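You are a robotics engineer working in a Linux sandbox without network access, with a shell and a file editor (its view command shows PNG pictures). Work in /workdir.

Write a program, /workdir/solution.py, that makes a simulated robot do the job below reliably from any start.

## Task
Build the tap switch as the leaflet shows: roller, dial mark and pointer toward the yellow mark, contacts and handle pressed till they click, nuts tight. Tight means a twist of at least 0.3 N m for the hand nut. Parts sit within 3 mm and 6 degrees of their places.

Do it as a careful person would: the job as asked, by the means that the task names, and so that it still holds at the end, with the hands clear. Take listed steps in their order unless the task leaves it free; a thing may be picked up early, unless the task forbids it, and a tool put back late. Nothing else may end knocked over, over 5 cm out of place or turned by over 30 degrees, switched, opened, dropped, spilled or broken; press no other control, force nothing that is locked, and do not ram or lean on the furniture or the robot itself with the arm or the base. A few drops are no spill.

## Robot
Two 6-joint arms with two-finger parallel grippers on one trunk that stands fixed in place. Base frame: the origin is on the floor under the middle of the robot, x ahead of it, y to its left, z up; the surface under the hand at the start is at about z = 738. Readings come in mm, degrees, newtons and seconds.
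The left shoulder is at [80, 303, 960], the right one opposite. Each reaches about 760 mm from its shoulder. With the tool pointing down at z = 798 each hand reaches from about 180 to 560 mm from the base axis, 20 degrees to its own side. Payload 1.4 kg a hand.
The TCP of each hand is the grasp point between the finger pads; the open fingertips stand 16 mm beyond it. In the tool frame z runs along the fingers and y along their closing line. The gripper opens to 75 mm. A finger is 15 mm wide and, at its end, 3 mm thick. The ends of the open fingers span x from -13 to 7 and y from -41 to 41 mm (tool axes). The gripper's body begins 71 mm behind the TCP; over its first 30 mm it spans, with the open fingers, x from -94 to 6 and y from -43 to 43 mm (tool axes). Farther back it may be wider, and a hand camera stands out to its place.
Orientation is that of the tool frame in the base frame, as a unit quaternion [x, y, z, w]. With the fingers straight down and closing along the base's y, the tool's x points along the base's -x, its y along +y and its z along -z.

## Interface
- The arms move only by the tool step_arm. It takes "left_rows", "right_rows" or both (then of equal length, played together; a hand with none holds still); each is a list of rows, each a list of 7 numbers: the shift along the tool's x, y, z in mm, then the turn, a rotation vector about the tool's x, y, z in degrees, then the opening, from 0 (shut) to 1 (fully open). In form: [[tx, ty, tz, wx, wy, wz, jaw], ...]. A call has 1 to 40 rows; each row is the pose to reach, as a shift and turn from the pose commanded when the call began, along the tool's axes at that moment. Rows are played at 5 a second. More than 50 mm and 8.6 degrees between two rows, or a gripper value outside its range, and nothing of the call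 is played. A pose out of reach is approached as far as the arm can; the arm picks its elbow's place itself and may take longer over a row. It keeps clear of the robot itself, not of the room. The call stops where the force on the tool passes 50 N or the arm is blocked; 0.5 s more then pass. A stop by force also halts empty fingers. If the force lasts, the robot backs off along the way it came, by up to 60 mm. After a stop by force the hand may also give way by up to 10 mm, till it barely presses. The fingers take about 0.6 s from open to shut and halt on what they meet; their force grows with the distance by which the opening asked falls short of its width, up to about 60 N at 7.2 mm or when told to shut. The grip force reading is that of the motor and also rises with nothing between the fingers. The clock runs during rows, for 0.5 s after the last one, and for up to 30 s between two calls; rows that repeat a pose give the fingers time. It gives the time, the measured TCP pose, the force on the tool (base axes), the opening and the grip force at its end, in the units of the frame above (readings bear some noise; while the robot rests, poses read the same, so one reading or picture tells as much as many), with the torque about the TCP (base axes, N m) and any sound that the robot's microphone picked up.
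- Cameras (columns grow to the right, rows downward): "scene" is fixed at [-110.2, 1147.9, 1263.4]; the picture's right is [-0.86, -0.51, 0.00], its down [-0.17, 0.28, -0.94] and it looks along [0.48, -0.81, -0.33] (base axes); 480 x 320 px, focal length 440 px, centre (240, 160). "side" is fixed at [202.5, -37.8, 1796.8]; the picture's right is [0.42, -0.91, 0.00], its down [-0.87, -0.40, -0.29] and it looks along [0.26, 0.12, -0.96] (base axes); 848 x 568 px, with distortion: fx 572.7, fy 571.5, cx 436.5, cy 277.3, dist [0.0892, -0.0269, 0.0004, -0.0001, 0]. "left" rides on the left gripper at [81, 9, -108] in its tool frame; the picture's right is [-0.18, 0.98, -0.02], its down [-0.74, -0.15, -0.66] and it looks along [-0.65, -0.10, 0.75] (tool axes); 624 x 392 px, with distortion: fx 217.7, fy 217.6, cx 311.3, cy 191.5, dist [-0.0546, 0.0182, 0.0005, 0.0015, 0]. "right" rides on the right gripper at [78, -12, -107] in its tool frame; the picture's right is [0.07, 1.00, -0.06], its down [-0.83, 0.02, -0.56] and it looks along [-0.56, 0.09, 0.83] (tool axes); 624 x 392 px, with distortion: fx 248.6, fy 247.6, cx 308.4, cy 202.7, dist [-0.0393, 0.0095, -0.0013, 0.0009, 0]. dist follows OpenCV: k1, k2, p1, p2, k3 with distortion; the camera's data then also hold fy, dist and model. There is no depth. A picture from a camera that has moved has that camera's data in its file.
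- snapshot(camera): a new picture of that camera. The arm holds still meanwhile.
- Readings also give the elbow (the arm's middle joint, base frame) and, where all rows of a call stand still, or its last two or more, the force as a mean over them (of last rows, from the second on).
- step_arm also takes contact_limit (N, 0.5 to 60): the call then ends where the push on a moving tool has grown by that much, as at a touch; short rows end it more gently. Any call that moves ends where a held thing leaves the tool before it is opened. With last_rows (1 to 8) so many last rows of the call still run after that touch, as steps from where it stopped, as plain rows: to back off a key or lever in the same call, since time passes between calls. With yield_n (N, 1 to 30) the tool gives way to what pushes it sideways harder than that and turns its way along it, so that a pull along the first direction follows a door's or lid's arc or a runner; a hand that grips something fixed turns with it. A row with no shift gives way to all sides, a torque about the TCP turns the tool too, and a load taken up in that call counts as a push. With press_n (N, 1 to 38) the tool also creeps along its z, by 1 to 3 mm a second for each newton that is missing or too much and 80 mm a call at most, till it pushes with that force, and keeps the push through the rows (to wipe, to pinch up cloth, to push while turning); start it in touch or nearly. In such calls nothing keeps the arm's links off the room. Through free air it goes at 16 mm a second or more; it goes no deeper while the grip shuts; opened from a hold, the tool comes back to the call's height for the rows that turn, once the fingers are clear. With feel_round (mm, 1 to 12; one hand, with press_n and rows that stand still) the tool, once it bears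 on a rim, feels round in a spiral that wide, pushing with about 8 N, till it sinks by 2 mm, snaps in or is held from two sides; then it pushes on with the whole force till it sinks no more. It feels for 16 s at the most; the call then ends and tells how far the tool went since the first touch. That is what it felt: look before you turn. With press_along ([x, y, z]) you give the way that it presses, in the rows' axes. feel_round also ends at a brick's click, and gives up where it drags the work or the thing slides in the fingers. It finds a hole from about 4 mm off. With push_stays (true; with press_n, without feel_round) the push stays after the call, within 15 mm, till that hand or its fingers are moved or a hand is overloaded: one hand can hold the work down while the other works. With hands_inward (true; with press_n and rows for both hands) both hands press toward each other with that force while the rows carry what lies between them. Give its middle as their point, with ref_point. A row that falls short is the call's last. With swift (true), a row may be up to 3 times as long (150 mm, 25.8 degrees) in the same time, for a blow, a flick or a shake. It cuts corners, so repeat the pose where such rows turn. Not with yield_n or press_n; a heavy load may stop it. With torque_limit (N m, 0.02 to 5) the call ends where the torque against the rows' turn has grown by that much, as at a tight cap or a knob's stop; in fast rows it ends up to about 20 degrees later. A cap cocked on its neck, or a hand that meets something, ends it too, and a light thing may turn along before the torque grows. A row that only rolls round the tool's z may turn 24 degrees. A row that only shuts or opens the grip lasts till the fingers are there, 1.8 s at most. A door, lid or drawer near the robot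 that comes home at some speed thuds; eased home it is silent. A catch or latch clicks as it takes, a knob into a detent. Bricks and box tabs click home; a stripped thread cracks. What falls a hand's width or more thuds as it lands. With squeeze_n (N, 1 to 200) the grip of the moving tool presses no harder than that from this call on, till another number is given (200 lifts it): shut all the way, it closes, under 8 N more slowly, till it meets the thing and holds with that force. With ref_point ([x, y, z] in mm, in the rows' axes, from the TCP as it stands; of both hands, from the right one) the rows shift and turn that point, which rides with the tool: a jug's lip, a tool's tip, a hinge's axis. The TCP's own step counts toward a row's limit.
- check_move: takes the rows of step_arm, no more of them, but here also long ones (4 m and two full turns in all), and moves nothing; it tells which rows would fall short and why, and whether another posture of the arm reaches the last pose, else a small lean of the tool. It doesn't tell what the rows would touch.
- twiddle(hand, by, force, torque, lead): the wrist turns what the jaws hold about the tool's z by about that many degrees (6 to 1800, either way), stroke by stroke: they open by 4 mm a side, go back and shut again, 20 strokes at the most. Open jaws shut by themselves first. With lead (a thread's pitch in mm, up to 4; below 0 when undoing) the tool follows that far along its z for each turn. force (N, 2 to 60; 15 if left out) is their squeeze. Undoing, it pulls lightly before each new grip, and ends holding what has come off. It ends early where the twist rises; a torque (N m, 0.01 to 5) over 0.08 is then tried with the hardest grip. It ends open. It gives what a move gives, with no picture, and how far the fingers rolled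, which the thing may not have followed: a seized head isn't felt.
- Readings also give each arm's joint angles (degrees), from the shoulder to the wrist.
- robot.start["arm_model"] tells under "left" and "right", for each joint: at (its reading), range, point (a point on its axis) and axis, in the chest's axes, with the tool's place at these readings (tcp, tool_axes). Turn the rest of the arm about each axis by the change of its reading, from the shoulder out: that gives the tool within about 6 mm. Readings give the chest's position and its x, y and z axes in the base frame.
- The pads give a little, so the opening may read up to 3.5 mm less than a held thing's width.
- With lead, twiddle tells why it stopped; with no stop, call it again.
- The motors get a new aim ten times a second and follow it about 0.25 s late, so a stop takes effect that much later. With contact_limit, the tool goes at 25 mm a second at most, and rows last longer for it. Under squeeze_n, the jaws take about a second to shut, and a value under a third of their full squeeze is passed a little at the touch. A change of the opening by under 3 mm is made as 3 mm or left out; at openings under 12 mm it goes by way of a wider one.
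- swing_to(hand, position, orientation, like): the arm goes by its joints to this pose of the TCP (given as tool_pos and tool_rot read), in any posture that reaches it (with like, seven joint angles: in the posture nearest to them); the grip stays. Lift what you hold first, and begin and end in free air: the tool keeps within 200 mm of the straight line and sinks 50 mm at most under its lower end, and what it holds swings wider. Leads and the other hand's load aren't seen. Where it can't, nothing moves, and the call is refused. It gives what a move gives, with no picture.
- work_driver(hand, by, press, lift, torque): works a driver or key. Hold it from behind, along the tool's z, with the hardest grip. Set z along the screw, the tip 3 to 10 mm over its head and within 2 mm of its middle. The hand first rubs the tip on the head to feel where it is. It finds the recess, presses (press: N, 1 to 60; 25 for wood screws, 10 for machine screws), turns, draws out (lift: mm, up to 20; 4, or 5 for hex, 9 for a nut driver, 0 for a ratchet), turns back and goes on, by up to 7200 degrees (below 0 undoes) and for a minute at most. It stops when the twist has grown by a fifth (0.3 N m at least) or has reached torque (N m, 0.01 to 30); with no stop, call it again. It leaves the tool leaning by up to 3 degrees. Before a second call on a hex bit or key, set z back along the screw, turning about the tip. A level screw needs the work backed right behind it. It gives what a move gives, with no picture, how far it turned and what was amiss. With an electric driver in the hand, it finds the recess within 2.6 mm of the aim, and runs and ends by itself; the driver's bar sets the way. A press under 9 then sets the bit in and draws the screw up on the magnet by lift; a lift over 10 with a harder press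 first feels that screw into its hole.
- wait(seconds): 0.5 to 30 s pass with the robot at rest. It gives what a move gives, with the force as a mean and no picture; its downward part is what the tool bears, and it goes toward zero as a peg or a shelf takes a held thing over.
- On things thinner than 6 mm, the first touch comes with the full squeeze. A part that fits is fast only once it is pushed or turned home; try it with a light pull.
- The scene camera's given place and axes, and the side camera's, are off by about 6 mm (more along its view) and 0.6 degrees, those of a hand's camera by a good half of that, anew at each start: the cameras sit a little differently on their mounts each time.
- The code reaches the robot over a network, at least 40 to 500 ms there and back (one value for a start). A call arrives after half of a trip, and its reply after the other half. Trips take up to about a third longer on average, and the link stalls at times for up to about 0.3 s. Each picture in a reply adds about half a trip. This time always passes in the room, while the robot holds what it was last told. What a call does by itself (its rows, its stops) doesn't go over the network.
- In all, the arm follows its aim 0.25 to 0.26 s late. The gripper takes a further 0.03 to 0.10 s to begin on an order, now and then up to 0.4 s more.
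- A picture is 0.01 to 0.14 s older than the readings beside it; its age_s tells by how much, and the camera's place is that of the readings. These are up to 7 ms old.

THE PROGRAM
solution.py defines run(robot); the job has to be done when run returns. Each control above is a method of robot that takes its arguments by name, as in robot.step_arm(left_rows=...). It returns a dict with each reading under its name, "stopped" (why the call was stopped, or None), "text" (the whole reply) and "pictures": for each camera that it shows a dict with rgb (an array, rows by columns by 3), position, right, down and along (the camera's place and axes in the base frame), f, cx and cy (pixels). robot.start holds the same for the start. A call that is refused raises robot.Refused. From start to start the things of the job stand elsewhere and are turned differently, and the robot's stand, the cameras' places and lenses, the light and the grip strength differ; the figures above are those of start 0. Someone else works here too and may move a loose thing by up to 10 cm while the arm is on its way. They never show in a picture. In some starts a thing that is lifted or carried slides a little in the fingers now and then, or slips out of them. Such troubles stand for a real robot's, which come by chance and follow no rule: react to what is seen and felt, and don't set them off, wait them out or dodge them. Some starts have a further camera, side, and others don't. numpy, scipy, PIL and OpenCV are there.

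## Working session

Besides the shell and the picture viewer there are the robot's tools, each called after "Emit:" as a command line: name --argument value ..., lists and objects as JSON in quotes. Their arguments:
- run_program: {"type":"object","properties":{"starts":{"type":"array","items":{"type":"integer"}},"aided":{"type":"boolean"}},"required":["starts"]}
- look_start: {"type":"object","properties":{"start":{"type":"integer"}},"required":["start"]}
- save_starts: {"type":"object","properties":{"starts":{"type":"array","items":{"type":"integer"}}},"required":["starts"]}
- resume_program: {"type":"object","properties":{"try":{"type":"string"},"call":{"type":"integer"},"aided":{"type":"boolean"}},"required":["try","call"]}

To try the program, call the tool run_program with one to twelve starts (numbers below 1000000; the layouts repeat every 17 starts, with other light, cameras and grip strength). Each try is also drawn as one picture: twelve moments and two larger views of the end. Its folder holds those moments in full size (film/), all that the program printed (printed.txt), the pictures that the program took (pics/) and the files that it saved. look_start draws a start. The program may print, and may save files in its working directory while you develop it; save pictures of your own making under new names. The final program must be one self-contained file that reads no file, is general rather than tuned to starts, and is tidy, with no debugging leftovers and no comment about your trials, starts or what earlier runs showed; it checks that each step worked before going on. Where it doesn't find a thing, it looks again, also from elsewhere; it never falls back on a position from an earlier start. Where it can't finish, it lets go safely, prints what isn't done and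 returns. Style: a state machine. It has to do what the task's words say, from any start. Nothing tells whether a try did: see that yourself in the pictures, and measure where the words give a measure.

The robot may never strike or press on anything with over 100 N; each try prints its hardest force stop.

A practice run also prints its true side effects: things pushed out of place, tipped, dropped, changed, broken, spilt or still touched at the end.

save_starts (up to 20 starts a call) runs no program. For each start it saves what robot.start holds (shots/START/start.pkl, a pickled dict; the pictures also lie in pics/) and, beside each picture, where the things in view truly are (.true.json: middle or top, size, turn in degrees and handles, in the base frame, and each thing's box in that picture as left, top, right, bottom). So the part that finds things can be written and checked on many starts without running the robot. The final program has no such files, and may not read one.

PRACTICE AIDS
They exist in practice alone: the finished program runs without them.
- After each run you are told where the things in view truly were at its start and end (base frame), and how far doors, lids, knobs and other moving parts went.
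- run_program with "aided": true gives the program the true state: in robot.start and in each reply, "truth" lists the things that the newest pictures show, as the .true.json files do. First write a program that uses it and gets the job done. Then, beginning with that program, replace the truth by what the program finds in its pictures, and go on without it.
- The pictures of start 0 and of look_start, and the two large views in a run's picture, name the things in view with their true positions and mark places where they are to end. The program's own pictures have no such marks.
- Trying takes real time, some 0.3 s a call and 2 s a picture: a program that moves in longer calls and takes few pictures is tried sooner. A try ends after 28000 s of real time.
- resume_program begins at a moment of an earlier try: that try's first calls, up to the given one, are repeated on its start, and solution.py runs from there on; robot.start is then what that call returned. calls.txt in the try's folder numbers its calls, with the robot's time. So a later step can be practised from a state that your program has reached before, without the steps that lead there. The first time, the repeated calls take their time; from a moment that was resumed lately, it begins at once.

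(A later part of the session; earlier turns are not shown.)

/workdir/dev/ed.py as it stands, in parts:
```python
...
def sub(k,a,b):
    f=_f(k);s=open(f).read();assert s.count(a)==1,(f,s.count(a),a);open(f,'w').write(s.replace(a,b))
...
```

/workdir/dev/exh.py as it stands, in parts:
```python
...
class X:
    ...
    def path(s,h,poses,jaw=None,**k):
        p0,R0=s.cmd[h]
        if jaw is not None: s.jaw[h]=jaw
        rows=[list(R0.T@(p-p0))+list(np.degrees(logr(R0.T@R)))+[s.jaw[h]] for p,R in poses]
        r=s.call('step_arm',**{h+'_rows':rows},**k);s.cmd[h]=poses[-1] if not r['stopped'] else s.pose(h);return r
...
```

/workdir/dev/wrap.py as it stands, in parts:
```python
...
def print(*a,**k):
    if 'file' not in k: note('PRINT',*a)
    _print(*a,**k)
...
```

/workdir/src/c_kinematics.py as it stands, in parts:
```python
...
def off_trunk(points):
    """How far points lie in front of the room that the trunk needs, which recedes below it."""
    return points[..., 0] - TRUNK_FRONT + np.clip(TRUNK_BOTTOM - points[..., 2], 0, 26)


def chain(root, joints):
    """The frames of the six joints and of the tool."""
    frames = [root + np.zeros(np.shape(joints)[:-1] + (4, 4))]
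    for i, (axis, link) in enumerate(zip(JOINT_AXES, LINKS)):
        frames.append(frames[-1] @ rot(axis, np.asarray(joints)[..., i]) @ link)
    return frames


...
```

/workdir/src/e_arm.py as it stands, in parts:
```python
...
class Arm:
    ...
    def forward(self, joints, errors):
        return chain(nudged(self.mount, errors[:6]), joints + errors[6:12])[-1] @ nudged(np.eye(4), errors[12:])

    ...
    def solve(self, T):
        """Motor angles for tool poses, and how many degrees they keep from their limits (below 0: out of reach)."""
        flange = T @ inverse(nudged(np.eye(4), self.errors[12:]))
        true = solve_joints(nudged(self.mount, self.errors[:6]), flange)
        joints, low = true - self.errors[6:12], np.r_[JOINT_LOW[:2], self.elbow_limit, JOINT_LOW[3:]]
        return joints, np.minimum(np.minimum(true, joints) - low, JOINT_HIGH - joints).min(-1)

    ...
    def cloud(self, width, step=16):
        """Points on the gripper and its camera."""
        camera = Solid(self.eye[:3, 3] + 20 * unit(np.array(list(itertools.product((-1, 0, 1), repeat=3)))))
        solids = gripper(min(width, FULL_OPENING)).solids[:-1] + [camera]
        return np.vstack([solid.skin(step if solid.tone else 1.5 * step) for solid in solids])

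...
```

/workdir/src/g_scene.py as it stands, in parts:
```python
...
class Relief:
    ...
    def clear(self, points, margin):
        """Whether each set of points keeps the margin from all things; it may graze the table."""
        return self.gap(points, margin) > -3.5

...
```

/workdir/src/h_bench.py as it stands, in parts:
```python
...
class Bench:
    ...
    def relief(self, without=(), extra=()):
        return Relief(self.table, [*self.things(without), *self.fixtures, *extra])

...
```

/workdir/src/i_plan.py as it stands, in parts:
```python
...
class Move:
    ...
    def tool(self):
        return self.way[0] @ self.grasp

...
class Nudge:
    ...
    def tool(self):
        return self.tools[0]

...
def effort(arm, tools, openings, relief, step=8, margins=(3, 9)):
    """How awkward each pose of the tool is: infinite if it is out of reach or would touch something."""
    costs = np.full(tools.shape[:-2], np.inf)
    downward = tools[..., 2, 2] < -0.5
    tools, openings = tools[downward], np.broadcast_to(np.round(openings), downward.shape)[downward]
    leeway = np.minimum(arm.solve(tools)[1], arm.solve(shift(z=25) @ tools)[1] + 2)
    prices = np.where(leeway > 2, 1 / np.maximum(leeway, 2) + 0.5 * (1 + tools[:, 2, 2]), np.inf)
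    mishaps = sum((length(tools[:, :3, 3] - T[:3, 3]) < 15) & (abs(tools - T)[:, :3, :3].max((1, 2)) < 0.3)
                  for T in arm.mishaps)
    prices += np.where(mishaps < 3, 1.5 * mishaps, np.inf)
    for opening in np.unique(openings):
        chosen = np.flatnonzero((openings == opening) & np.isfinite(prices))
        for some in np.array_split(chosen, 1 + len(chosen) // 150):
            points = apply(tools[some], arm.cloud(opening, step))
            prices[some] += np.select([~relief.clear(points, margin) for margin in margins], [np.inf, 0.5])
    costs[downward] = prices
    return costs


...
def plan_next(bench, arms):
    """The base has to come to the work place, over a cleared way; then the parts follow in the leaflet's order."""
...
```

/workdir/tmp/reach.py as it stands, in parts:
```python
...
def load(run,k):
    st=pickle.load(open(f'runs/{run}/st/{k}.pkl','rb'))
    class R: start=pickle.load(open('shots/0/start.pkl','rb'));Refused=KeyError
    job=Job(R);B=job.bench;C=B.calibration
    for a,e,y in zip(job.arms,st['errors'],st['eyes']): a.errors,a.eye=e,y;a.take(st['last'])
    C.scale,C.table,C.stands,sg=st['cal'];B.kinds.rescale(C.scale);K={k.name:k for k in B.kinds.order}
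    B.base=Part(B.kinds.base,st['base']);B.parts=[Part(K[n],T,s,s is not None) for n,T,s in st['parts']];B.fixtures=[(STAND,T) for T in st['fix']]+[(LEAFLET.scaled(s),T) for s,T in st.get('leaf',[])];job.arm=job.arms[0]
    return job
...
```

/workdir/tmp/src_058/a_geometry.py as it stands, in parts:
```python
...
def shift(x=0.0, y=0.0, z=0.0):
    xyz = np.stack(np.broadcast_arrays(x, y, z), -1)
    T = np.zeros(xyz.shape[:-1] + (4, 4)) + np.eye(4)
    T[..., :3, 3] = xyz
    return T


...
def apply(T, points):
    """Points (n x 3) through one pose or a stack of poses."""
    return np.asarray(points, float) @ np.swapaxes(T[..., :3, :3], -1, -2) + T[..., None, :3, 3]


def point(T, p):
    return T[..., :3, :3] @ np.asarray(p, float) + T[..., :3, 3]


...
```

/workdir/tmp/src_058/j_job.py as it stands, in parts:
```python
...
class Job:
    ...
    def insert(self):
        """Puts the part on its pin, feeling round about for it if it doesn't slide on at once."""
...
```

```bash
cd /workdir && sed -n 270,530p src/j_job.py
```

```text
                self.move = planner(bench, self.both_arms(), part)
                return state if self.move.cost < np.inf else State.FINISH
        if not bench.complete:
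            return State.SEARCH
        if not bench.loose:
            return State.FINISH
        self.move = Move(np.inf)
        for planner, elbow_limit in itertools.product((plan_next, plan_freeing), ELBOW_LIMITS):
            if self.move.cost > LAST_RESORT:
                for arm in self.arms:
                    arm.elbow_limit = elbow_limit
                self.move = cheapest([self.move, planner(bench, self.arms)])
        if self.move.cost == np.inf:
            return State.INSPECT
        return State.TOW if self.move.part is bench.base else State.APPROACH

    def inspect(self):
        """Has a closer look at the parts that no move was found for: they may lie better than it seemed from afar."""
        bench = self.bench
        self.patience -= 15
        for part in bench.due:
            place = point(part.pose, part.kind.shape.middle)
            arm = min(self.arms, key=lambda arm: length(place - arm.mount[:3, 3]))
            toward = shift(*place) @ rot("z", heading(place - arm.mount[:3, 3]))
            tools = np.array([toward @ shift(-back, 0, up) @ rot("y", -tilt) @ DOWN
                              for back in range(10, 150, 10) for up in (70, 140) for tilt in (0, 20, 35, 45)])
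            for T in tools[np.isfinite(effort(arm, tools, FULL_OPENING, bench.relief(), 20, (20, 20)))][:1]:
                found = bench.locate(part, [self.look_from(arm, T)], 12)
                note("inspected", part.kind.name, found.score * 100, found.pose[:3, 3], difference(found.pose, part.pose))
                if found.score > bench.SURE:
                    part.pose = found.pose
                else:
                    self.forget(part)
        return State.PLAN

    def search(self):
        """Looks for missing parts, first where they are suspected, then all over the table and on the base."""
        bench = self.bench
        if self.leads:
            x, y, _ = self.leads.pop(0)
            arm = self.arm if y * self.arm.side > -100 else self.arm.partner
            views = []
            for view in self.look_at(arm, (np.clip(x, 300, 580), y, bench.table), 3, nearest=True):
                views.append(view)
                if len(views) > 1:
                    bench.discover(views)
                if bench.complete:
                    break
        else:
            self.patience -= 10
            self.leads = bench.discover([view for arm in self.both_arms() for view in self.look_over(arm)])
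            if not bench.complete:
                top = bench.base.pose[:3, 3]
                bench.discover(list(self.look_at(self.arm, top, 4)), top[2] - bench.table)
        return State.PLAN

    def tow(self):
        """Tows the base like a wheelbarrow, by a stud that is just lifted."""
        move, bench = self.move, self.bench
        arm = self.call_up(move.arm)
        arm.jaw = 32
        arm.travel(shift(z=70) @ move.tool, bench.relief())
        tool = self.sight_seat(arm.look(bench.table), move.grasp)
        arm.follow(shift(z=[60, 50, 34, 17, 0, 0]) @ tool)
        arm.settle(tool, 2)
        arm.grip(0, squeeze_n=200)
        if arm.width < 3:
            raise Setback("the fingers missed the stud")
        tools, bench.base_moved = shift(z=5.5) @ move.way @ inverse(move.way[0]) @ arm.pose, True
        arm.haul(tools)
        note("towed", difference(arm.pose, tools[-1]), arm.width, move.way[-1][:2, 3], heading(move.way[-1][:2, 0]), spy(arm))
        bench.base.pose = shift(*(point(arm.pose, PINCH) - point(tools[-1], PINCH))[:2]) @ move.way[-1]
        self.let_go(60)
        return State.FIND_BASE

    def approach(self):
        """Hovers over the part and sees whether it is still there."""
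        move, bench = self.move, self.bench
        arm, part = self.call_up(move.arm), move.part
        arm.jaw = min(FULL_OPENING, 2 * part.kind.shape.radius + 20)
        arm.travel(shift(z=60) @ move.tool, bench.relief())
        view = arm.look(bench.table)
        found = bench.locate(part, [view], 8, enough=bench.LIKELY)
        note(arm.hand, part.kind.name, type(move).__name__, move.cost, found.score * 100, found.share * 100, found.pose[:3, 3], difference(found.pose, part.pose), view=view, items=[(part.kind.shape, found.pose)])
        if found.score < (bench.LIKELY if part.kind is bench.kinds.spacer else bench.SURE - 0.05):
            self.forget(part)
            return State.SEARCH
        off, planned = difference(found.pose, part.pose), move.tool
        move.follow(found.pose @ inverse(part.pose) if len(part.kind.twins(part.pose)) == 1 else shift(*off[:3]))
        move.follow(shift(z=0.6 * max(found.rise, 0)))
        part.pose = found.pose
        if length(off[:3]) > 12 + 5 * part.surprises or arm.solve(move.tool)[1] < -2:
            arm.mishaps.append(planned)
            part.surprises += 1
            return State.PLAN
        part.surprises = 0
        return State.NUDGE if isinstance(move, Nudge) else State.PICK_UP

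    def nudge(self):
        arm, tools = self.arm, self.move.tools
        arm.jaw = 0
        above = shift(z=35) @ tools[0]
        arm.follow([above, above, *(T for A, B in zip([above, *tools], tools) for T in between(A, B, 5)), tools[-1]])
        arm.line(shift(z=40) @ tools[-1])
        arm.mishaps.append(tools[0])  # should the part have stayed there, another pull is preferred
        self.move.part.pose = self.move.outcome
        self.forget(self.move.part)
        return State.SEARCH

    def pick_up(self):
        arm, move = self.arm, self.move
        arm.jaw = min(FULL_OPENING, move.width + 2 * PLAY)
        arm.follow(shift(z=[50, 40, 28, 16, 6, 0, 0]) @ move.tool)
        note("down", difference(arm.pose, move.tool))
        arm.settle(move.tool, (2.5, 2.5, 2), 2)
        arm.grip(0, squeeze_n=35)
        note("gripped", arm.width, move.width, difference(arm.pose, move.tool))
        if abs(arm.width - move.width) > 5:
            raise Setback(f"the fingers missed the {move.part.kind.name}")
        slip = difference(inverse(arm.pose) @ move.tool, np.eye(4)) * (1, 0, 1, 0, 1, 0)  # the pads set the rest right
        self.held = nudged(np.eye(4), slip) @ inverse(move.grasp)
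        return State.SET_DOWN if move.seat is None else State.INSERT

    def set_down(self):
        arm, part, goal = self.arm, self.move.part, self.move.way[-1]
        above = shift(z=30) @ eased(goal @ inverse(self.held), 16)
        self.carry(above @ self.held)
        tool = eased(goal @ inverse(self.held), 16)
        arm.follow(shift(z=[18, 8, 3, 0, -2, -2]) @ tool)
        note("set", difference(arm.pose, tool), goal[:3, 3], difference(arm.pose @ self.held, goal))
        part.pose = shift(*difference(arm.pose, tool)[:2]) @ goal
        self.release(35)
        return State.PLAN

    def insert(self):
        """Puts the part on its pin, feeling round about for it if it doesn't slide on at once."""
        arm, bench, kind, seat = self.arm, self.bench, self.move.part.kind, self.move.seat
        arm.heard = ""
        view = self.carry(shift(z=kind.entry + 12) @ bench.base.pose @ seat)
        place = self.sight_seat(view, seat)
        if kind is bench.kinds.nut:  # it sinks so little that the stud's height has to be felt first
            sight = unit(view.pose[:3, 3] - place[:3, 3])
            error = max(self.touch(T, kind.entry + 2) for T in place @ inverse(self.held) @ shift(y=[5, -5]))
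            error -= kind.entry
            note("probed", error)
            place = shift(*np.clip(error, -4, 4) * sight / sight[2]) @ place
        height = kind.entry
        for attempt in range(3 if kind is bench.kinds.contact else 9):
            sunk = kind.short + min(5 + attempt / 2, (kind.entry - kind.short) / 2)
            x, y, _ = point(rot("z", 137.5 * attempt), 1.3 * attempt ** 0.5 * X)
            turn = self.random.normal() * 40 / kind.shape.radius * (attempt > 1 and not kind.is_round)
            home = place @ shift(x, y) @ rot("z", turn) @ inverse(self.held)
            height = self.touch(home, height)
            note("tried", attempt, difference(arm.pose, place @ inverse(self.held)))
            if height > sunk:
                arm.rub(shift(z=height) @ home, 5)
                height = arm.lower(shift(*difference(arm.pose, home)[:2]) @ home)
                note("rubbed", attempt, difference(arm.pose, place @ inverse(self.held)))
            if height < sunk and length(difference(arm.pose @ self.held, place)[:2]) < 6:
                return State.PRESS if kind.clicks else State.VERIFY
            height = max(height, kind.entry - 2)
        raise Setback(f"the {kind.name} doesn't go on")

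    def press(self):
        """Presses the held part harder and harder till it clicks."""
        self.arm.grip(0, squeeze_n=200)
        self.move.part.fast = self.arm.press_home()
        return State.VERIFY

    def verify(self):
        """Lets go and, unless the part has clicked, sees whether it sits in its place."""
        arm, bench, part = self.arm, self.bench, self.move.part
        part.pose = bench.base.pose @ self.move.seat
        if part.fast:
            part.seat = self.move.seat
            self.let_go(45)
            return State.PLAN
        views = itertools.chain([self.release(45)], self.look_at(arm, part.pose[:3, 3], 2))
        part.seat = self.move.seat
        if any(bench.shows_seated(part, view) for view in views):
            part.fast = not part.kind.short
        else:
            print(f"The {part.kind.name} is not in its place.")
            self.forget(part)
        return State.PLAN

    def press_again(self):
        """Presses a part home with shut fingers on its top."""
        bench, move = self.bench, self.move
        arm = self.call_up(move.arm)
        arm.jaw = 0
        arm.travel(shift(z=35) @ move.tool, bench.relief())
        tool = self.sight_seat(arm.look(bench.table), move.part.seat) @ move.grasp
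        arm.line(shift(z=5) @ tool, 50)
        arm.settle(shift(z=5) @ tool, (0.8, 0.8, 2))
        arm.heard = ""
        arm.lower(tool)
        move.part.fast = arm.press_home()
        arm.line(shift(z=35) @ tool)
        return State.PLAN

    def tighten(self):
        bench, move = self.bench, self.move
        arm, roll = self.call_up(move.arm), move.sweep % LOBE
        arm.jaw = move.width + 2 * PLAY
        arm.travel(shift(z=35) @ move.tool @ rot("z", roll), bench.relief())
        start = self.sight_seat(arm.look(bench.table), move.part.seat) @ move.grasp
        arm.line(start @ rot("z", roll), 50)
        with self.base_held():
            move.part.fast = self.screw_down(start, roll) > TIGHT
            self.let_go(30)
        self.sight_seat(arm.look(bench.table), move.part.seat)
        return State.PLAN

    def recover(self):
        """Puts back what the hand still holds, or else has the part looked for."""
        arm, move = self.arm, self.move
        if not self.bench.base:
            return State.SURVEY if self.patience > 0 else State.FINISH
        arm.relax()
        if move and move.arm:
            move.arm.mishaps.append(move.tool if self.held is None else move.way[-1] @ move.grasp)
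        if self.held is not None:
            arm.grip(0)
            if arm.width > 4 and self.patience > -10:
                clear = shift(z=move.part.kind.entry + 10) @ arm.pose
                arm.line(clear, 40)
                if move.seat is not None and arm.pose[2, 3] < clear[2, 3] - 12:  # it is fast on its pin
                    return State.VERIFY
                move.way = move.way[:1]
                return State.SET_DOWN
            if arm.width > 4:  # it can't be taken back, so it is lowered onto whatever is below
                gap = self.bench.relief([move.part]).gap(apply(arm.pose @ self.held, move.part.kind.skin), 2)
                arm.line(shift(z=-max(gap, 0)) @ arm.pose, 40)
            move.part.pose, self.held = arm.pose @ self.held, None
        arm.grip(max(arm.width + 2 * PLAY, arm.jaw))
        if move and move.part and move.part.seat is None:
            self.forget(move.part)
        self.move = None
        arm.line(shift(z=np.clip(self.bench.table + 170 - arm.pose[2, 3], 0, 45)) @ arm.pose)
        return State.PLAN

    def finish(self):
        for kind in self.bench.kinds.order:
            fitted = self.bench.fitted(kind)
            if len(fitted) < len(kind.seats):
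                print(f"Not done: {len(kind.seats) - len(fitted)} x {kind.name} not fitted.")
            if not all(part.fast for part in fitted):
                print(f"Not done: a {kind.name} is in its place, but not fast.")
        for arm in self.both_arms():
            arm.jaw = FULL_OPENING
            arm.travel(arm.berth, self.bench.relief())


def run(robot):
    Job(robot).run()
```

```bash
cd /workdir && grep -n -B14 -A6 -E '^ *285 ' runs/062_start114/notes.txt | cut -c1-220 | head -60; echo ----; sed -n 278,290p runs/062_start114/calls.txt | cut -c1-200
```

```text
189-271 608s down [-0.9 -0.4 -0.5 -0.1  0.2 -0.1]
190-272 609s gripped 13.7 14.7 [-1.5  0.3 -1.1 -0.   0.1  0. ]
191-272 609s STATE INSERT
192-274 612s in hand 60.9 65.9 41.3 [-0.4 -0.2 -0.2 -0.1  0.1  0. ] 13.7 [ov26]
193-274 612s base 90.4 68.0 [-1.6 -0.7 -0.2  0.2 -0.1 -0. ] [ov27]
194-277 618s lower 6.6 [0.6 0.7 6.3 0.1 0.2 0. ]
195-278 620s lower -3 [ 0.3  0.   0.4 -0.   0.2  0. ]
196-278 620s tried 0 [ 0.3  0.   0.4 -0.   0.2  0. ]
197-278 620s STATE PRESS
198-280 624s pressed 16 [348.6  27.  800.7] 
199-281 628s pressed 28 [348.4  28.4 790.6] snap
200-281 628s STATE VERIFY
201-284 632s STATE PLAN
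202-284 632s STATE APPROACH
203:285 638s PRINT APPROACH: the left arm fell short of its aim
204:285 638s STATE RECOVER
205-288 643s STATE PLAN
206-288 643s STATE SEARCH
207-292 650s contact [(1.17, array([336., 356., 753.]), 0.0)]
208-292 650s STATE PLAN
209-292 650s STATE APPROACH
210-296 662s right contact Move 2.6 90.8 100.0 [ 367.  -306.6  752.7] [ 2.2 -0.5  0.  -0.  -0.  -0.5] [ov28]
----
278 619.7 s step_arm
279 621.1 s step_arm
280 624.5 s step_arm
281 627.9 s step_arm
282 629.0 s step_arm
283 630.6 s step_arm
284 632.4 s step_arm
285 638.0 s step_arm
286 639.2 s swing_to
287 640.8 s step_arm
288 642.6 s step_arm
289 646.0 s step_arm
290 646.5 s snapshot
```

```bash
cd /workdir && cat src/g_scene.py && cat dev/wrap.py && cat tmp/reach.py tmp/u1.py
```

```text
# ---------------------------------------------------------------- the scene

class Calibration:
    """Finds the arms' errors, the parts' scale and the table's height from sightings of the base."""

    def __init__(self, arms):
        self.arms, self.sightings = arms, []
        self.scale, self.table = 1.0, 738.0
        self.stands = []  # x, y and turn of the base, for each place that it has stood at

    @property
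    def base(self):
        x, y, turn = self.stands[-1]
        return shift(x, y, self.table + BASE_HEIGHT * self.scale) @ rot("z", turn)

    def add(self, view, found):
        seen = inverse(view.pose) @ found.pose
        seen[:3, 3] /= self.scale
        weight = np.linalg.cholesky(inverse(4 * found.doubt + spread(0.5, 0.5, 0.5, 0.15, 0.15, 0.15))).T
        self.sightings.append((view.arm, view.joints, view.rounding, seen, weight, len(self.stands) - 1))

    def solve(self):
        groups = [[np.array(column) for column in zip(*[s[1:] for s in self.sightings if s[0] is arm])]
                  for arm in self.arms]

        def misfit(x):
            errors, (scale, table), stands = x[:36].reshape(2, -1), x[36:38], x[38:].reshape(-1, 3)
            bases = shift(stands[:, 0], stands[:, 1], table + BASE_HEIGHT * scale / 100) @ rot("z", stands[:, 2])
            parts = [((errors - ERROR_MEAN) / ERROR_SPREAD).ravel(), [(scale - 100) / 5, (table - 738) / 8]]
            parts.append((stands - self.stands).ravel() / 200)
            for arm, own, group in zip(self.arms, errors, groups):
                if group:
                    joints, rounding, seen, weight, stand = group
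                    seen = seen.copy()
                    seen[:, :3, 3] *= scale / 100
                    off = difference(arm.forward(joints, own) @ rounding @ arm.eye @ seen, bases[stand])
                    off = np.einsum("nij,nj->ni", weight, off)
                    parts.append((off / (1 + (length(off)[:, None] / 5) ** 2) ** 0.25).ravel())
            return np.concatenate(parts)

        start = np.r_[self.arms[0].errors, self.arms[1].errors, 100 * self.scale, self.table, np.ravel(self.stands)]
        x = least_squares(misfit, start, ftol=1e-5, max_nfev=30).x
        self.arms[0].errors, self.arms[1].errors = x[:36].reshape(2, -1)
        self.scale, self.table, self.stands = x[36] / 100, x[37], list(x[38:].reshape(-1, 3))


class Relief:
    """The heights of the table and of the things (shape, pose) on it, in cells of 2 mm."""
    HEADROOM = 8.0
    CELL, CORNER, SIZE = 2.0, np.array([60, -700]), np.array([440, 700])

    def __init__(self, table, things):
        self.table, self.maps = table, {0: np.full(self.SIZE, table, np.float32)}
        pieces = [apply(T, solid.corners) for shape, T in things for solid in shape.solids]
        for corners in sorted(pieces, key=lambda corners: corners[:, 2].max()):
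            outline = cv2.convexHull(self.cells(corners)[:, ::-1].copy())
            cv2.fillConvexPoly(self.maps[0], outline, corners[:, 2].max() + self.HEADROOM)

    def cells(self, points):
        return np.clip(np.round((points[..., :2] - self.CORNER) / self.CELL), 0, self.SIZE - 1).astype(np.int32)

    def gap(self, points, margin):
        """How far the points of each set stay above everything within the margin around them."""
        if margin not in self.maps:
            disc = cv2.getStructuringElement(cv2.MORPH_ELLIPSE, (2 * round(margin / self.CELL) + 1,) * 2)
            self.maps[margin] = cv2.dilate(self.maps[0], disc)
        cells = self.cells(points)
        heights = np.where(off_trunk(points) < margin, TRUNK_TOP, self.maps[margin][cells[..., 0], cells[..., 1]])
        return (points[..., 2] - heights).min(-1)

    def clear(self, points, margin):
        """Whether each set of points keeps the margin from all things; it may graze the table."""
        return self.gap(points, margin) > -3.5

    def room(self, points):
        """How far each point is from the nearest thing, seen from above."""
        distances = cv2.distanceTransform(np.uint8(self.maps[0] < self.table + 1), cv2.DIST_L2, 5) * self.CELL
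        cells = self.cells(points)
        return np.minimum(distances[cells[..., 0], cells[..., 1]], points[..., 0] - TRUNK_FRONT)


# ---- dev wrapper
import pickle,time,traceback,os
np.set_printoptions(precision=1,suppress=True,linewidth=250,legacy='1.25')
cv2.setNumThreads(1)
LOG=open('notes.txt','w');TXT=open('texts.txt','w');NOW=dict(t=0,n=0,pic=0,truth=[])
def _fmt(x): return '%.1f'%x if isinstance(x,(float,np.floating)) else str(x)
def note(*a,view=None,items=(),job=None,loud=0):
    s='%d %.0fs '%(NOW['n'],NOW['t'])+' '.join(map(_fmt,a))
    if view is not None:
        NOW['pic']+=1;os.makedirs('ov',exist_ok=True);s+=' [ov%d]'%NOW['pic']
        im=cv2.resize(np.clip(view.rgb*190,0,255).astype(np.uint8)[:,:,::-1],None,fx=2,fy=2,interpolation=cv2.INTER_CUBIC)
        for sh,T in items:
            for p in Outline(view,sh,T).pixels: cv2.circle(im,tuple(np.round((p*2+.5)*8).astype(int).tolist()),5,(0,255,0),-1,cv2.LINE_AA,3)
        cv2.imwrite('ov/%d.jpg'%NOW['pic'],im[::-1,::-1])
        pickle.dump(dict(text=s,k=view.k,view={a:b for a,b in view.__dict__.items() if a not in('rgb','free','arm')},scale=JOB[0].bench.calibration.scale,table=JOB[0].bench.table,
            items=[(_name(sh),T) for sh,T in items],fit=NOW.get('fit'),things=[(_name(sh),T) for sh,T in JOB[0].bench.things()]),open('ov/%d.pkl'%NOW['pic'],'wb'))
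    print(s,file=LOG,flush=True)
    if job is not None and a[1]=='PLAN':
        os.makedirs('st',exist_ok=True);
        st=dict(errors=[x.errors for x in job.arms],eyes=[x.eye for x in job.arms],cal=(job.bench.calibration.scale,job.bench.calibration.table,job.bench.calibration.stands,[(s[0].hand,*s[1:]) for s in job.bench.calibration.sightings]),base=job.bench.base.pose,parts=[(p.kind.name,p.pose,p.seat) for p in job.bench.parts],fix=[T for s,T in job.bench.fixtures if s is STAND],leaf=[(s.radius/LEAFLET.radius,T) for s,T in job.bench.fixtures if s is not STAND],arm=job.arm.hand,jaws=[x.jaw for x in job.arms],last=NOW['last'])
        pickle.dump(st,open('st/%d.pkl'%NOW['n'],'wb'))
        if STOP(job): raise SystemExit
def spy(arm):
    if not NOW['truth']: return ''
    f=NOW['last'].get(arm.hand+'_wrist_force');arm.robot.snapshot(camera='scene');b=[t for t in NOW['truth'] if 'base' in t['name']]
    return 'F%s %s'%(f,[(t['centre'],t['yaw'],t['tilt']) for t in b])
JOB=[]
_init=Job.__init__
def _init2(s,r): JOB.append(s);_init(s,r);s.patience+=150*bool(DROP)
Job.__init__=_init2
def _name(sh):
    K=JOB[0].bench.kinds
    return ([k.name for k in [K.base,*K.order] if k.shape is sh]+['gripper'])[0]
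_fit=fit
def fit(view,shape,T,doubt,screens=(),*a,**k):
    NOW['fit']=(_name(shape),T,doubt,[(_name(s),S) for s,S in screens],a,k,bool(view.free.all()))
    return _fit(view,shape,T,doubt,screens,*a,**k)
_look=Arm.look
def _look2(s,table):
    v=_look(s,table);v.k,v.width,v.tool,v.hand,v.truth=NOW['n'],s.width,s.pose,s.hand,NOW['truth']
    v.white=NOW['rgb'].reshape(-1,3).mean(0)/v.rgb.reshape(-1,3).mean(0,dtype=float);os.makedirs('lk',exist_ok=True)
    cv2.imwrite('lk/%d.png'%v.k,NOW['rgb'][:,:,::-1],[cv2.IMWRITE_PNG_COMPRESSION,1])
    pickle.dump({a:b for a,b in v.__dict__.items() if a not in('rgb','free','arm')},open('lk/%d.pkl'%v.k,'wb'))
    return v
Arm.look=_look2
_print=print
def print(*a,**k):
    if 'file' not in k: note('PRINT',*a)
    _print(*a,**k)
class Proxy:
    def __init__(s,r): s._r=r;s.start=r.start;s.Refused=r.Refused
    def __getattr__(s,n):
        def call(**k):
            drop=False
            if DROP and n=='step_arm' and JOB and JOB[0].held is not None and NOW.get('fresh'):
                key=JOB[0].arm.hand+'_rows';rows=k.get(key,[]);name=JOB[0].move.part.kind.name
                if len(rows)>8 and RNG.random()<DROP.get(name,DROP[0]):
                    d=length(np.array(rows)[:,:3]);far=np.flatnonzero(d>(RNG.uniform(10,110) if not LATE else d[-1]-RNG.uniform(40,90) if JOB[0].move.seat is not None else 1e9))
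                    if len(far) and far[0]+3<len(rows):
                        i=far[0];k[key]=rows[:i]+[r[:6]+[min(1,(JOB[0].arm.width+25)/75)] for r in rows[i:i+3]];drop=True;note('DROP',name,i)
            NOW['fresh']=k.get('squeeze_n')==35
            NOW['n']+=1;r=getattr(s._r,n)(**k);NOW['t']=r.get('time_s',NOW['t'])
            if drop:
                NOW['n']+=1;r=dict(s._r.step_arm(**{key:[[0]*7]*2}));r['stopped']='dropped';r['text']+='\nleft the tool'
            if n=='snapshot': NOW['rgb']=r['pictures'][k['camera']]['rgb'];NOW['truth']=r.get('truth',[])
            else:
                NOW['last']={a:b for a,b in r.items() if a!='pictures'}
                skip=('left_','right_','chest','time_s','truth','left joints allow','right joints allow');h=k.get('hand') or ('left' if 'left_rows' in k else 'right')
                _print(NOW['n'],NOW['t'],n,{a:(len(b) if 'rows' in a else np.round(b,2) if isinstance(b,list) else b) for a,b in k.items()},r.get(h+'_tool_pos'),r.get(h+'_width'),r.get(h+'_wrist_force'),r.get('stopped') or '',' | '.join(l for l in r['text'].split('\n') if not l.startswith(skip)),{a:b for a,b in r.items() if not a.startswith(skip) and a not in('text','pictures','stopped')},file=TXT,flush=True)
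            return r
        return call
RESUME=None
DROP=LATE=None
RNG=np.random.default_rng(int(time.time()))
STOP=lambda job:False
def run(robot):
    t0=time.process_time()
    try:
        if RESUME:
            st=pickle.load(open('/workdir/runs/%s/st/%d.pkl'%RESUME,'rb'));px=Proxy(robot);NOW['n']=RESUME[1]
            px.start={**px.wait(seconds=.5),'pictures':{h:px.snapshot(camera=h)['pictures'][h] for h in HANDS}}
            job=Job(px);B=job.bench;C=B.calibration;A=dict(zip(HANDS,job.arms))
            for a,e,y,j in zip(job.arms,st['errors'],st['eyes'],st['jaws']): a.errors,a.eye,a.jaw=e,y,j
            C.scale,C.table,C.stands,sg=st['cal'];C.sightings=[(A[s[0]],*s[1:]) for s in sg];B.kinds.rescale(C.scale);K={k.name:k for k in B.kinds.order}
            B.base=Part(B.kinds.base,st['base']);B.parts=[Part(K[n],T,s,s is not None) for n,T,s in st['parts']];B.fixtures=[(STAND,T) for T in st['fix']]+[(LEAFLET.scaled(s),T) for s,T in st.get('leaf',[])];job.arm=A[st['arm']]
            job.run(State.PLAN)
        else: Job(Proxy(robot)).run()
    except SystemExit: pass
    except Exception: print(traceback.format_exc()[-900:])
    import resource
    note('cpu',time.process_time()-t0,'MB',resource.getrusage(0).ru_maxrss//1024)
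import glob,pickle,sys
def note(*a,**k): pass
exec(''.join(open(f).read() for f in sorted(glob.glob('src/*.py'))))
np.set_printoptions(precision=1,suppress=True,legacy="1.25")
def load(run,k):
    st=pickle.load(open(f'runs/{run}/st/{k}.pkl','rb'))
    class R: start=pickle.load(open('shots/0/start.pkl','rb'));Refused=KeyError
    job=Job(R);B=job.bench;C=B.calibration
    for a,e,y in zip(job.arms,st['errors'],st['eyes']): a.errors,a.eye=e,y;a.take(st['last'])
    C.scale,C.table,C.stands,sg=st['cal'];B.kinds.rescale(C.scale);K={k.name:k for k in B.kinds.order}
    B.base=Part(B.kinds.base,st['base']);B.parts=[Part(K[n],T,s,s is not None) for n,T,s in st['parts']];B.fixtures=[(STAND,T) for T in st['fix']]+[(LEAFLET.scaled(s),T) for s,T in st.get('leaf',[])];job.arm=job.arms[0]
    return job
if __name__=='__main__':
  job=load('034_start85',313);a=job.arms[1];B=job.bench;cl=a.cloud(0,8)
  for lim in (32,24,19):
    a.elbow_limit=lim;out=[]
    for tilt in (50,55,58,61,64,67,70,73):
        best=(0,)
        for roll in range(-110,111,10):
            r=np.arange(650,800,1.);T=a.mount@rot('z',10)@shift(r,0,B.table+9-a.mount[2,3])@rot('y',-tilt)@DOWN@rot('z',roll)@shift(*-PINCH)
            gap=apply(T[0],cl[cl[:,2]<-5])[:,2].min()-B.table;ok=a.solve(T)[1]>0
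            if ok.any() and gap>3 and r[ok].max()>best[0]: best=(int(r[ok].max()),roll,round(gap))
        out.append((tilt,*best))
    print(lim,out)
import sys,time;sys.path.insert(0,'tmp')
from reach import *
k=sorted(int(f.split('/')[-1][:-4]) for f in glob.glob('runs/039_start114/st/*.pkl'));k=[x for x in k if x>300][0]
job=load('039_start114',k);B=job.bench;K=B.kinds
B.base.pose=shift(322,-1,B.base.pose[2,3])@rot('z',177)
for x in 175,183,190,200:
  for y in -91,-200:
    B.parts=[Part(K.contact,B.base.pose@s,s,True) for s in K.contact.seats[1:]];p=Part(K.contact,shift(x,y,B.table));B.parts.append(p);m=Move(np.inf)
    for lim in ELBOW_LIMITS:
        if m.cost>LAST_RESORT:
            for a in job.arms: a.elbow_limit=lim
            m=cheapest([m,plan_part(B,job.arms,[p],B.base.pose)])
    print(x,y,type(m).__name__,round(m.cost,1),*((m.arm.hand,m.tool[:3,2].round(2),m.tool[:3,0],m.arm.solve(m.tool)[0]) if m.cost<np.inf else ()))
```

```bash
cd /workdir && grep -E '^(284|285|286|583|584|585) ' runs/062_start114/texts.txt | cut -c1-600; grep -h -c "out of reach" runs/05[68]_*/printed.txt | tr '\n' ' '; grep -h "fell short" runs/05[568]_*/printed.txt | sort | uniq -c; grep -h "out of reach" runs/0[45]*/texts.txt | grep "body" | cut -c1-260 | tail -20
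```

```text
284 632.4 step_arm {'left_rows': 4} [345.9, 32.1, 836.7] 28.8 [-0.5, -0.6, -0.3]   {}
285 638.0 step_arm {'left_rows': 20} [311.3, 349.5, 838.0] 47.9 [-1.0, 0.0, 0.9]  left hand out of reach, approached as far as the arm can: row 18 (row 18: the arm would meet the robot's body; short by 4.0 mm and 0.0 degrees) {'left hand out of reach, approached as far as the arm can': "row 18 (row 18: the arm would meet the robot's body; short by 4.0 mm and 0.0 degrees)"}
286 639.2 swing_to {'hand': 'left', 'position': array([311.3, 349.5, 838. ]), 'orientation': array([-0.2,  0.9,  0.1,  0.4])} [311.0, 349.3, 837.8] 47.9 [0.2, -1.2, -0.1]   {}
583 1397.0 step_arm {'right_rows': 2} [251.4, -2.1, 853.9] 43.4 [0.0, -0.4, -0.2]   {}
584 1401.2 step_arm {'right_rows': 30} [247.5, -1.1, 855.8] 43.4 [-1.2, -2.6, -0.8]  right hand out of reach, approached as far as the arm can: row 16 (row 16: the arm would meet the other arm; short by 1.0 mm and 9.0 degrees) {'right hand out of reach, approached as far as the arm can': 'row 16 (row 16: the arm would meet the other arm; short by 1.0 mm and 9.0 degrees)'}
585 1403.0 step_arm {'left_rows': 4} [409.7, 60.7, 792.3] 0.0 [-4.5, 0.0, 6.2]   {}
0 0 0 0 0 0 0 0 0 0 0 0 0 0 0 0 0 0 0 0       1 TIGHTEN: the left arm fell short of its aim
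```

```bash
cd /workdir && diff -r tmp/src_058 src; grep -h "out of reach" runs/0*/texts.txt | grep -E "meet" | sed -E 's/.*step_arm (\{[^}]*\}) (\[[^]]*\]).*would (meet [^;]*); short by ([0-9.]+) mm.*/\2 \3 \4/' | cut -c1-100 | tail -40; ls runs/*/texts.txt | wc -l
```

```text
diff -r tmp/src_058/c_kinematics.py src/c_kinematics.py
13a14,19
> TRUNK_FRONT, TRUNK_BOTTOM, TRUNK_TOP = 186.0, 800.0, 876.0  # with a margin; the trunk overhangs the table
> 
> 
> def off_trunk(points):
>     """How far points lie in front of the room that the trunk needs, which recedes below it."""
>     return points[..., 0] - TRUNK_FRONT + np.clip(TRUNK_BOTTOM - points[..., 2], 0, 26)
diff -r tmp/src_058/e_arm.py src/e_arm.py
119c119,121
<         targets = self.solve(np.array(poses))[0]
---
>         poses = np.array(poses)
>         poses[:, 0, 3] += np.maximum(7 - off_trunk(point(poses, PINCH)), 0)  # the fingers skirt the trunk
>         targets = self.solve(poses)[0]
diff -r tmp/src_058/g_scene.py src/g_scene.py
5,7d4
< TRUNK = flat(rectangle(60, 186, -600, 600), 868)
< 
< 
60c57
<         for corners in sorted(pieces + [TRUNK], key=lambda corners: corners[:, 2].max()):
---
>         for corners in sorted(pieces, key=lambda corners: corners[:, 2].max()):
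73c70,71
<         return (points[..., 2] - self.maps[margin][cells[..., 0], cells[..., 1]]).min(-1)
---
>         heights = np.where(off_trunk(points) < margin, TRUNK_TOP, self.maps[margin][cells[..., 0], cells[..., 1]])
>         return (points[..., 2] - heights).min(-1)
83c81
<         return distances[cells[..., 0], cells[..., 1]]
---
>         return np.minimum(distances[cells[..., 0], cells[..., 1]], points[..., 0] - TRUNK_FRONT)
diff -r tmp/src_058/h_bench.py src/h_bench.py
41c41
<     AREA = np.array([(190, 800), (-580, 580)])
---
>     AREA = np.array([(170, 800), (-580, 580)])
diff -r tmp/src_058/i_plan.py src/i_plan.py
78c78
<     return np.maximum(TRUNK[:, 0].max() - apply(aims, arm.cloud(20, 30))[..., 0].min(-1), 0) / 50
---
>     return np.maximum(TRUNK_FRONT - apply(aims, arm.cloud(20, 30))[..., 0].min(-1), 0) / 50
[200.2, -273.1, 886.0] meet the robot's body 18.0
[238.0, -273.1, 827.5] meet the robot's body 14.0
[206.9, -290.8, 893.0] meet the robot's body 2.0
[235.4, -274.1, 829.0] meet the robot's body 18.0
[206.7, -289.4, 894.5] meet the robot's body 1.0
[235.8, -275.1, 828.0] meet the robot's body 15.0
[206.6, -291.1, 894.1] meet the robot's body 1.0
[236.7, -275.6, 827.9] meet the robot's body 14.0
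[208.2, -291.0, 892.2] meet the robot's body 1.0
[234.7, -274.4, 829.8] meet the robot's body 17.0
[205.8, -290.4, 893.8] meet the robot's body 2.0
[235.9, -275.1, 829.3] meet the robot's body 17.0
[205.7, -290.6, 895.9] meet the robot's body 1.0
[236.3, -274.5, 828.7] meet the robot's body 16.0
[199.7, -331.7, 873.7] meet the robot's body 6.0
[206.0, -270.6, 867.4] meet the robot's body 30.0
[201.6, -300.0, 860.3] meet the robot's body 7.0
[215.0, -286.5, 868.8] meet the robot's body 4.0
[213.5, -291.5, 873.6] meet the robot's body 9.0
[214.8, -290.0, 871.9] meet the robot's body 8.0
[217.7, 332.1, 836.3] meet the robot's body 1.0
[216.3, 330.0, 881.6] meet the robot's body 4.0
[237.0, 348.6, 822.7] meet the robot's body 8.0
[202.7, 343.0, 885.4] meet the robot's body 21.0
[242.7, 4.2, 849.3] meet the robot's body 3.0
[277.2, -6.6, 774.1] meet the robot's body 18.0
[280.6, 0.2, 780.2] meet the robot's body 8.0
[266.9, 32.3, 804.8] meet the robot's body 7.0
[266.9, -12.3, 850.9] meet the other arm 4.0
[246.8, 6.3, 798.1] meet the robot's body 6.0
[262.1, -3.1, 849.5] meet the other arm 0.0
[249.7, -8.7, 806.8] meet the robot's body 5.0
[264.9, 49.5, 805.0] meet the robot's body 4.0
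[282.0, 24.4, 786.2] meet the robot's body 5.0
[257.7, -6.4, 859.1] meet the other arm 13.0
[255.4, -5.5, 856.4] meet the other arm 15.0
[311.3, 349.5, 838.0] meet the robot's body 4.0
[247.5, -1.1, 855.8] meet the other arm 1.0
150
```

```bash
cd /workdir && cat > tmp/b1.py <<'E'
import sys;sys.path.insert(0,'tmp')
from reach import *
job=load('062_start114',284);B=job.bench
m=plan_next(B,job.arms)
print(type(m).__name__,m.cost,m.arm.hand,m.tool[:3,3],m.tool[:3,2]*100,m.arm.solve(m.tool),m.arm.solve(shift(z=60)@m.tool))
for h in 0,25,60,90,120:
    q=m.arm.solve(shift(z=h)@m.tool)[0]
    print(h,q,[f[:3,3].round() for f in chain(m.arm.mount,q)[2:]])
E
python3 tmp/b1.py
```

```text
Move 2.1216234617912697 left [313.7 347.1 760.5] [ 62.4  33.2 -70.7] (array([  2.3,  15.4, 168.8, -44.8,  18.4, -19.2]), 6.153461716100594) (array([  2.3, -11.1, 164.8, -14.2,  18.4, -19.2]), 10.232273310649703)
0 [  2.3  15.4 168.8 -44.8  18.4 -19.2] [array([ 150.,  304., 1214.]), array([192., 305., 966.]), array([240., 307., 910.]), array([240., 307., 910.]), array([312., 349., 759.])]
25 [  2.3   3.1 167.9 -31.6  18.4 -19.2] [array([  94.,  301., 1224.]), array([192., 305., 991.]), array([240., 307., 935.]), array([240., 307., 935.]), array([312., 349., 784.])]
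60 [  2.3 -11.1 164.8 -14.2  18.4 -19.2] [array([  29.,  299., 1219.]), array([ 191.,  305., 1026.]), array([240., 307., 970.]), array([240., 307., 970.]), array([312., 349., 820.])]
90 [  2.3 -19.9 160.7  -1.4  18.4 -19.2] [array([ -10.,  297., 1208.]), array([ 191.,  305., 1056.]), array([ 239.,  307., 1000.]), array([ 239.,  307., 1000.]), array([312., 349., 850.])]
120 [  2.3 -25.8 155.8   9.5  18.4 -19.1] [array([ -35.,  296., 1197.]), array([ 191.,  305., 1086.]), array([ 239.,  307., 1030.]), array([ 239.,  307., 1030.]), array([312., 349., 880.])]
```

```bash
cd /workdir && python3 - <<'E'
import sys;sys.path.insert(0,'dev')
from ed import *
sub('c','''def chain(root, joints):''','''def skirting(tools):
    """Tool poses, moved out as far as the fingers need to get round the trunk."""
    return shift(np.maximum(7 - off_trunk(point(tools, PINCH)), 0)) @ tools


def chain(root, joints):''')
sub('e','''        poses = np.array(poses)
        poses[:, 0, 3] += np.maximum(7 - off_trunk(point(poses, PINCH)), 0)  # the fingers skirt the trunk
        targets = self.solve(poses)[0]
''','''        targets = self.solve(skirting(np.array(poses)))[0]
''')
sub('i','''            prices[some] += np.select([~relief.clear(points, margin) for margin in margins], [np.inf, 0.5])
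''','''            prices[some] += np.select([~relief.clear(points, margin) for margin in margins], [np.inf, 0.5])
            risen = apply(skirting(shift(z=60) @ tools[some]), arm.cloud(opening, 30))
            prices[some[~relief.clear(risen, 0)]] = np.inf  # it would be caught under the trunk
''')
E
sed -n 1,60p src/a_geometry.py; python3 tmp/b1.py | head -1; python3 tmp/u1.py; ls runs/058_start114; cat runs/058_start114/printed.txt; tail -3 runs/058_start114/calls.txt; ls runs/059_start114 runs/060_start114 runs/061_start114
```

```text
"""Builds the tap switch: six contacts, the rotor, two spacers, the dial plate, two hand nuts and the handle.

The hand cameras find the base and the parts by fitting the outlines of their shapes to the edges in the pictures.
The base is also the target on which the arms' errors, the parts' scale and the table's height are calibrated. It is
towed to where both hands reach it from above. Each part is then picked up, set down and gripped anew if it lies badly,
checked in the fingers and put on its pin. Contacts and handle count as fast once they click, nuts once they take
the twist. `Job` is the state machine that runs all this.
"""

import contextlib
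import copy
import itertools
from dataclasses import dataclass
from enum import Enum, auto
from functools import lru_cache

import cv2
import numpy as np
from scipy.optimize import least_squares
from scipy.spatial import ConvexHull
from scipy.spatial.transform import Rotation

HANDS = ("left", "right")


# ---------------------------------------------------------------- poses (4 x 4, mm, degrees)

def rot(axis, degrees):
    """Turn about the x, y or z axis; an array of angles gives a stack of poses."""
    a = np.radians(degrees)
    i, j = {"x": (1, 2), "y": (2, 0), "z": (0, 1)}[axis]
    T = np.zeros(np.shape(a) + (4, 4)) + np.eye(4)
    T[..., i, i] = T[..., j, j] = np.cos(a)
    T[..., j, i], T[..., i, j] = np.sin(a), -np.sin(a)
    return T


def shift(x=0.0, y=0.0, z=0.0):
    xyz = np.stack(np.broadcast_arrays(x, y, z), -1)
    T = np.zeros(xyz.shape[:-1] + (4, 4)) + np.eye(4)
    T[..., :3, 3] = xyz
    return T


def pose(position, R):
    T = np.eye(4)
    T[:3, :3], T[:3, 3] = R, position
    return T


def inverse(T):
    return np.linalg.inv(T)


def apply(T, points):
    """Points (n x 3) through one pose or a stack of poses."""
    return np.asarray(points, float) @ np.swapaxes(T[..., :3, :3], -1, -2) + T[..., None, :3, 3]


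def point(T, p):
Move 2.1216234617912697 left [313.7 347.1 760.5] [ 62.4  33.2 -70.7] (array([  2.3,  15.4, 168.8, -44.8,  18.4, -19.2]), 6.153461716100594) (array([  2.3, -11.1, 164.8, -14.2,  18.4, -19.2]), 10.232273310649703)
175 -91 Nudge 7.4 left [-0.5  0.2 -0.8] [-0.8 -0.4  0.4] [-59.8  68.5  56.1  81.7 -19.7 -75.9]
175 -200 Move 1.8 right [-0.5  0.  -0.9] [-0.9  0.   0.5] [ 22.8  34.4 129.2  45.4  10.5  23.6]
183 -91 Nudge 4.4 right [-0.4  0.1 -0.9] [-0.9 -0.   0.4] [ 40.6  33.3 123.8  37.7  21.2  40.9]
183 -200 Move 1.3 right [-0.5  0.  -0.9] [-0.9  0.   0.5] [ 22.2  35.3 127.2  46.6  10.2  23. ]
190 -91 Move 1.7 right [-0.3  0.  -1. ] [-1.   0.   0.3] [ 44.1  29.9 123.3  38.3  10.2  46.7]
190 -200 Move 1.3 right [-0.5  0.  -0.9] [-0.9  0.   0.5] [ 21.6  36.2 125.4  47.6  10.   22.5]
200 -91 Move 1.2 right [-0.2  0.1 -1. ] [-0.9  0.3  0.3] [ 39.8  28.  126.7  34.7  12.   57.6]
200 -200 Move 1.2 right [-0.2  0.1 -1. ] [-0.9  0.3  0.3] [ 19.1  21.3 139.3  32.8   7.8  36.9]
calls.txt
film
film.png
pics
printed.txt
solution.py
Not done: 1 x contact not fitted.
Not done: 1 x rotor not fitted.
Not done: 2 x spacer not fitted.
Not done: 1 x dial plate not fitted.
Not done: 2 x hand nut not fitted.
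Not done: 1 x handle not fitted.
436 968.7 s snapshot
437 973.9 s step_arm
438 976.1 s step_arm
runs/059_start114:
calls.txt
film
film.png
printed.txt
solution.py

runs/060_start114:
calls.txt
film
film.png
pics
printed.txt
solution.py

runs/061_start114:
calls.txt
film
film.png
pics
printed.txt
solution.py
```

```bash
cd /workdir && cat >> tmp/b1.py <<'E'
a=m.arm
print('x axis',m.tool[:3,0]*100,'eye',a.eye[:3,3])
for h in 0,25,60,78:
    T=shift(z=h)@m.tool;P=apply(T,a.cloud(48,8));i=P[:,0].argmin()
    print(h,'eye',point(T,a.eye[:3,3]),'rearmost',P[i],'min off',off_trunk(P[P[:,2]<TRUNK_TOP]).min())
T=a.forward(a.solve(shift(z=60)@m.tool)[0],0*a.errors);print('reading',T[:3,3],point(T,(81,9,-108)))
E
python3 tmp/b1.py | tail -6
```

```text
x axis [-62.5 -33.2 -70.7] eye [  79.4    7.  -102.4]
0 eye [196.9 292.9 776.8] rearmost [177.1 295.5 776.8] min off 7.5145252477963425
25 eye [196.9 292.9 801.8] rearmost [177.1 295.5 801.8] min off -8.927236626782928
60 eye [196.9 292.9 836.8] rearmost [177.1 295.5 836.8] min off -8.927236626782928
78 eye [196.9 292.9 854.8] rearmost [177.1 295.5 854.8] min off -8.927236626782928
reading [312.1 348.9 819.6] [190.9 292.8 841.3]
```

```bash
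cd /workdir && grep -n "skirting" src/*.py; cat dev/ed.py; cat >> tmp/b1.py <<'E'
R=B.relief([m.part]);T=m.tool[None]
print(effort(a,T,29,R),R.gap(apply(skirting(shift(z=60)@T),a.cloud(29,30)),0),apply(T,a.cloud(29,30))[0].min(0))
E
python3 tmp/b1.py | tail -1; grep -n -A14 "def skin" src/b_shapes.py
```

```text
src/c_kinematics.py:22:def skirting(tools):
src/e_arm.py:119:        targets = self.solve(skirting(np.array(poses)))[0]
src/i_plan.py:71:            risen = apply(skirting(shift(z=60) @ tools[some]), arm.cloud(opening, 30))
import glob
def _f(k): return [f for f in sorted(glob.glob('/workdir/src/*.py')) if f.split('/')[-1].startswith(k)][0] if len(k)==1 else '/workdir/'+k
def sub(k,a,b):
    f=_f(k);s=open(f).read();assert s.count(a)==1,(f,s.count(a),a);open(f,'w').write(s.replace(a,b))
def cut(k,a,b,new):
    """replace from start of a up to start of b"""
    f=_f(k);s=open(f).read();assert s.count(a)==1,(f,s.count(a),a);i=s.index(a);j=s.index(b,i+1) if b else len(s);open(f,'w').write(s[:i]+new+s[j:])
[0.8] [60.7] [187.5 270.9 746.2]
33:    def skin(self, step):
34-        """Points about a step apart on the surface."""
35-        n = int(4 * self.radius / step) + 1
36-        mix = np.array([(i, j, n - i - j) for i in range(n + 1) for j in range(n + 1 - i)]) / n
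37-        points = np.vstack([self.corners, *(mix @ self.corners[ConvexHull(self.corners).simplices])])
38-        return points[np.unique(np.round(points / step), axis=0, return_index=True)[1]]
39-
40-    def hides(self, points, eye, margin):
41-        """Whether the lines from the points to the eye pass through the piece, grown by the margin."""
42-        at = points @ self.planes[:, :3].T + self.planes[:, 3] - margin
43-        rate = (eye - points) @ self.planes[:, :3].T + 1e-9
44-        enter = np.where(rate < 0, -at / rate, 0).max(1)
45-        leave = np.where(rate > 0, -at / rate, 1).min(1)
46-        return np.maximum(enter, 0) < np.minimum(leave, 1)
47-
--
92:    def skin(self, step):
93-        return np.vstack([s.skin(step) for s in self.solids])
94-
95-    def hides(self, points, eye, margin):
96-        if not np.any(length(np.cross(unit(points - eye), self.middle - eye)) < self.radius + margin):
97-            return np.zeros(len(points), bool)
98-        return np.any([s.hides(points, eye, margin) for s in self.solids], 0)
99-
100-    def contours(self, eye, step):
101-        """Points, directions and tones of the contours that the eye can see."""
102-        loops = [(s.silhouette(eye), s.tone, i) for i, s in enumerate(self.solids) if s.tone is not None]
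103-        loops += [(loop[::side], tone, -1) for loop, tone, side in self.marks
104-                  if side * unit(eye - loop[0])[2] > 0.2]
105-        if not loops:
106-            return np.zeros((0, 3)), np.zeros((0, 3)), np.zeros(0, int)
```

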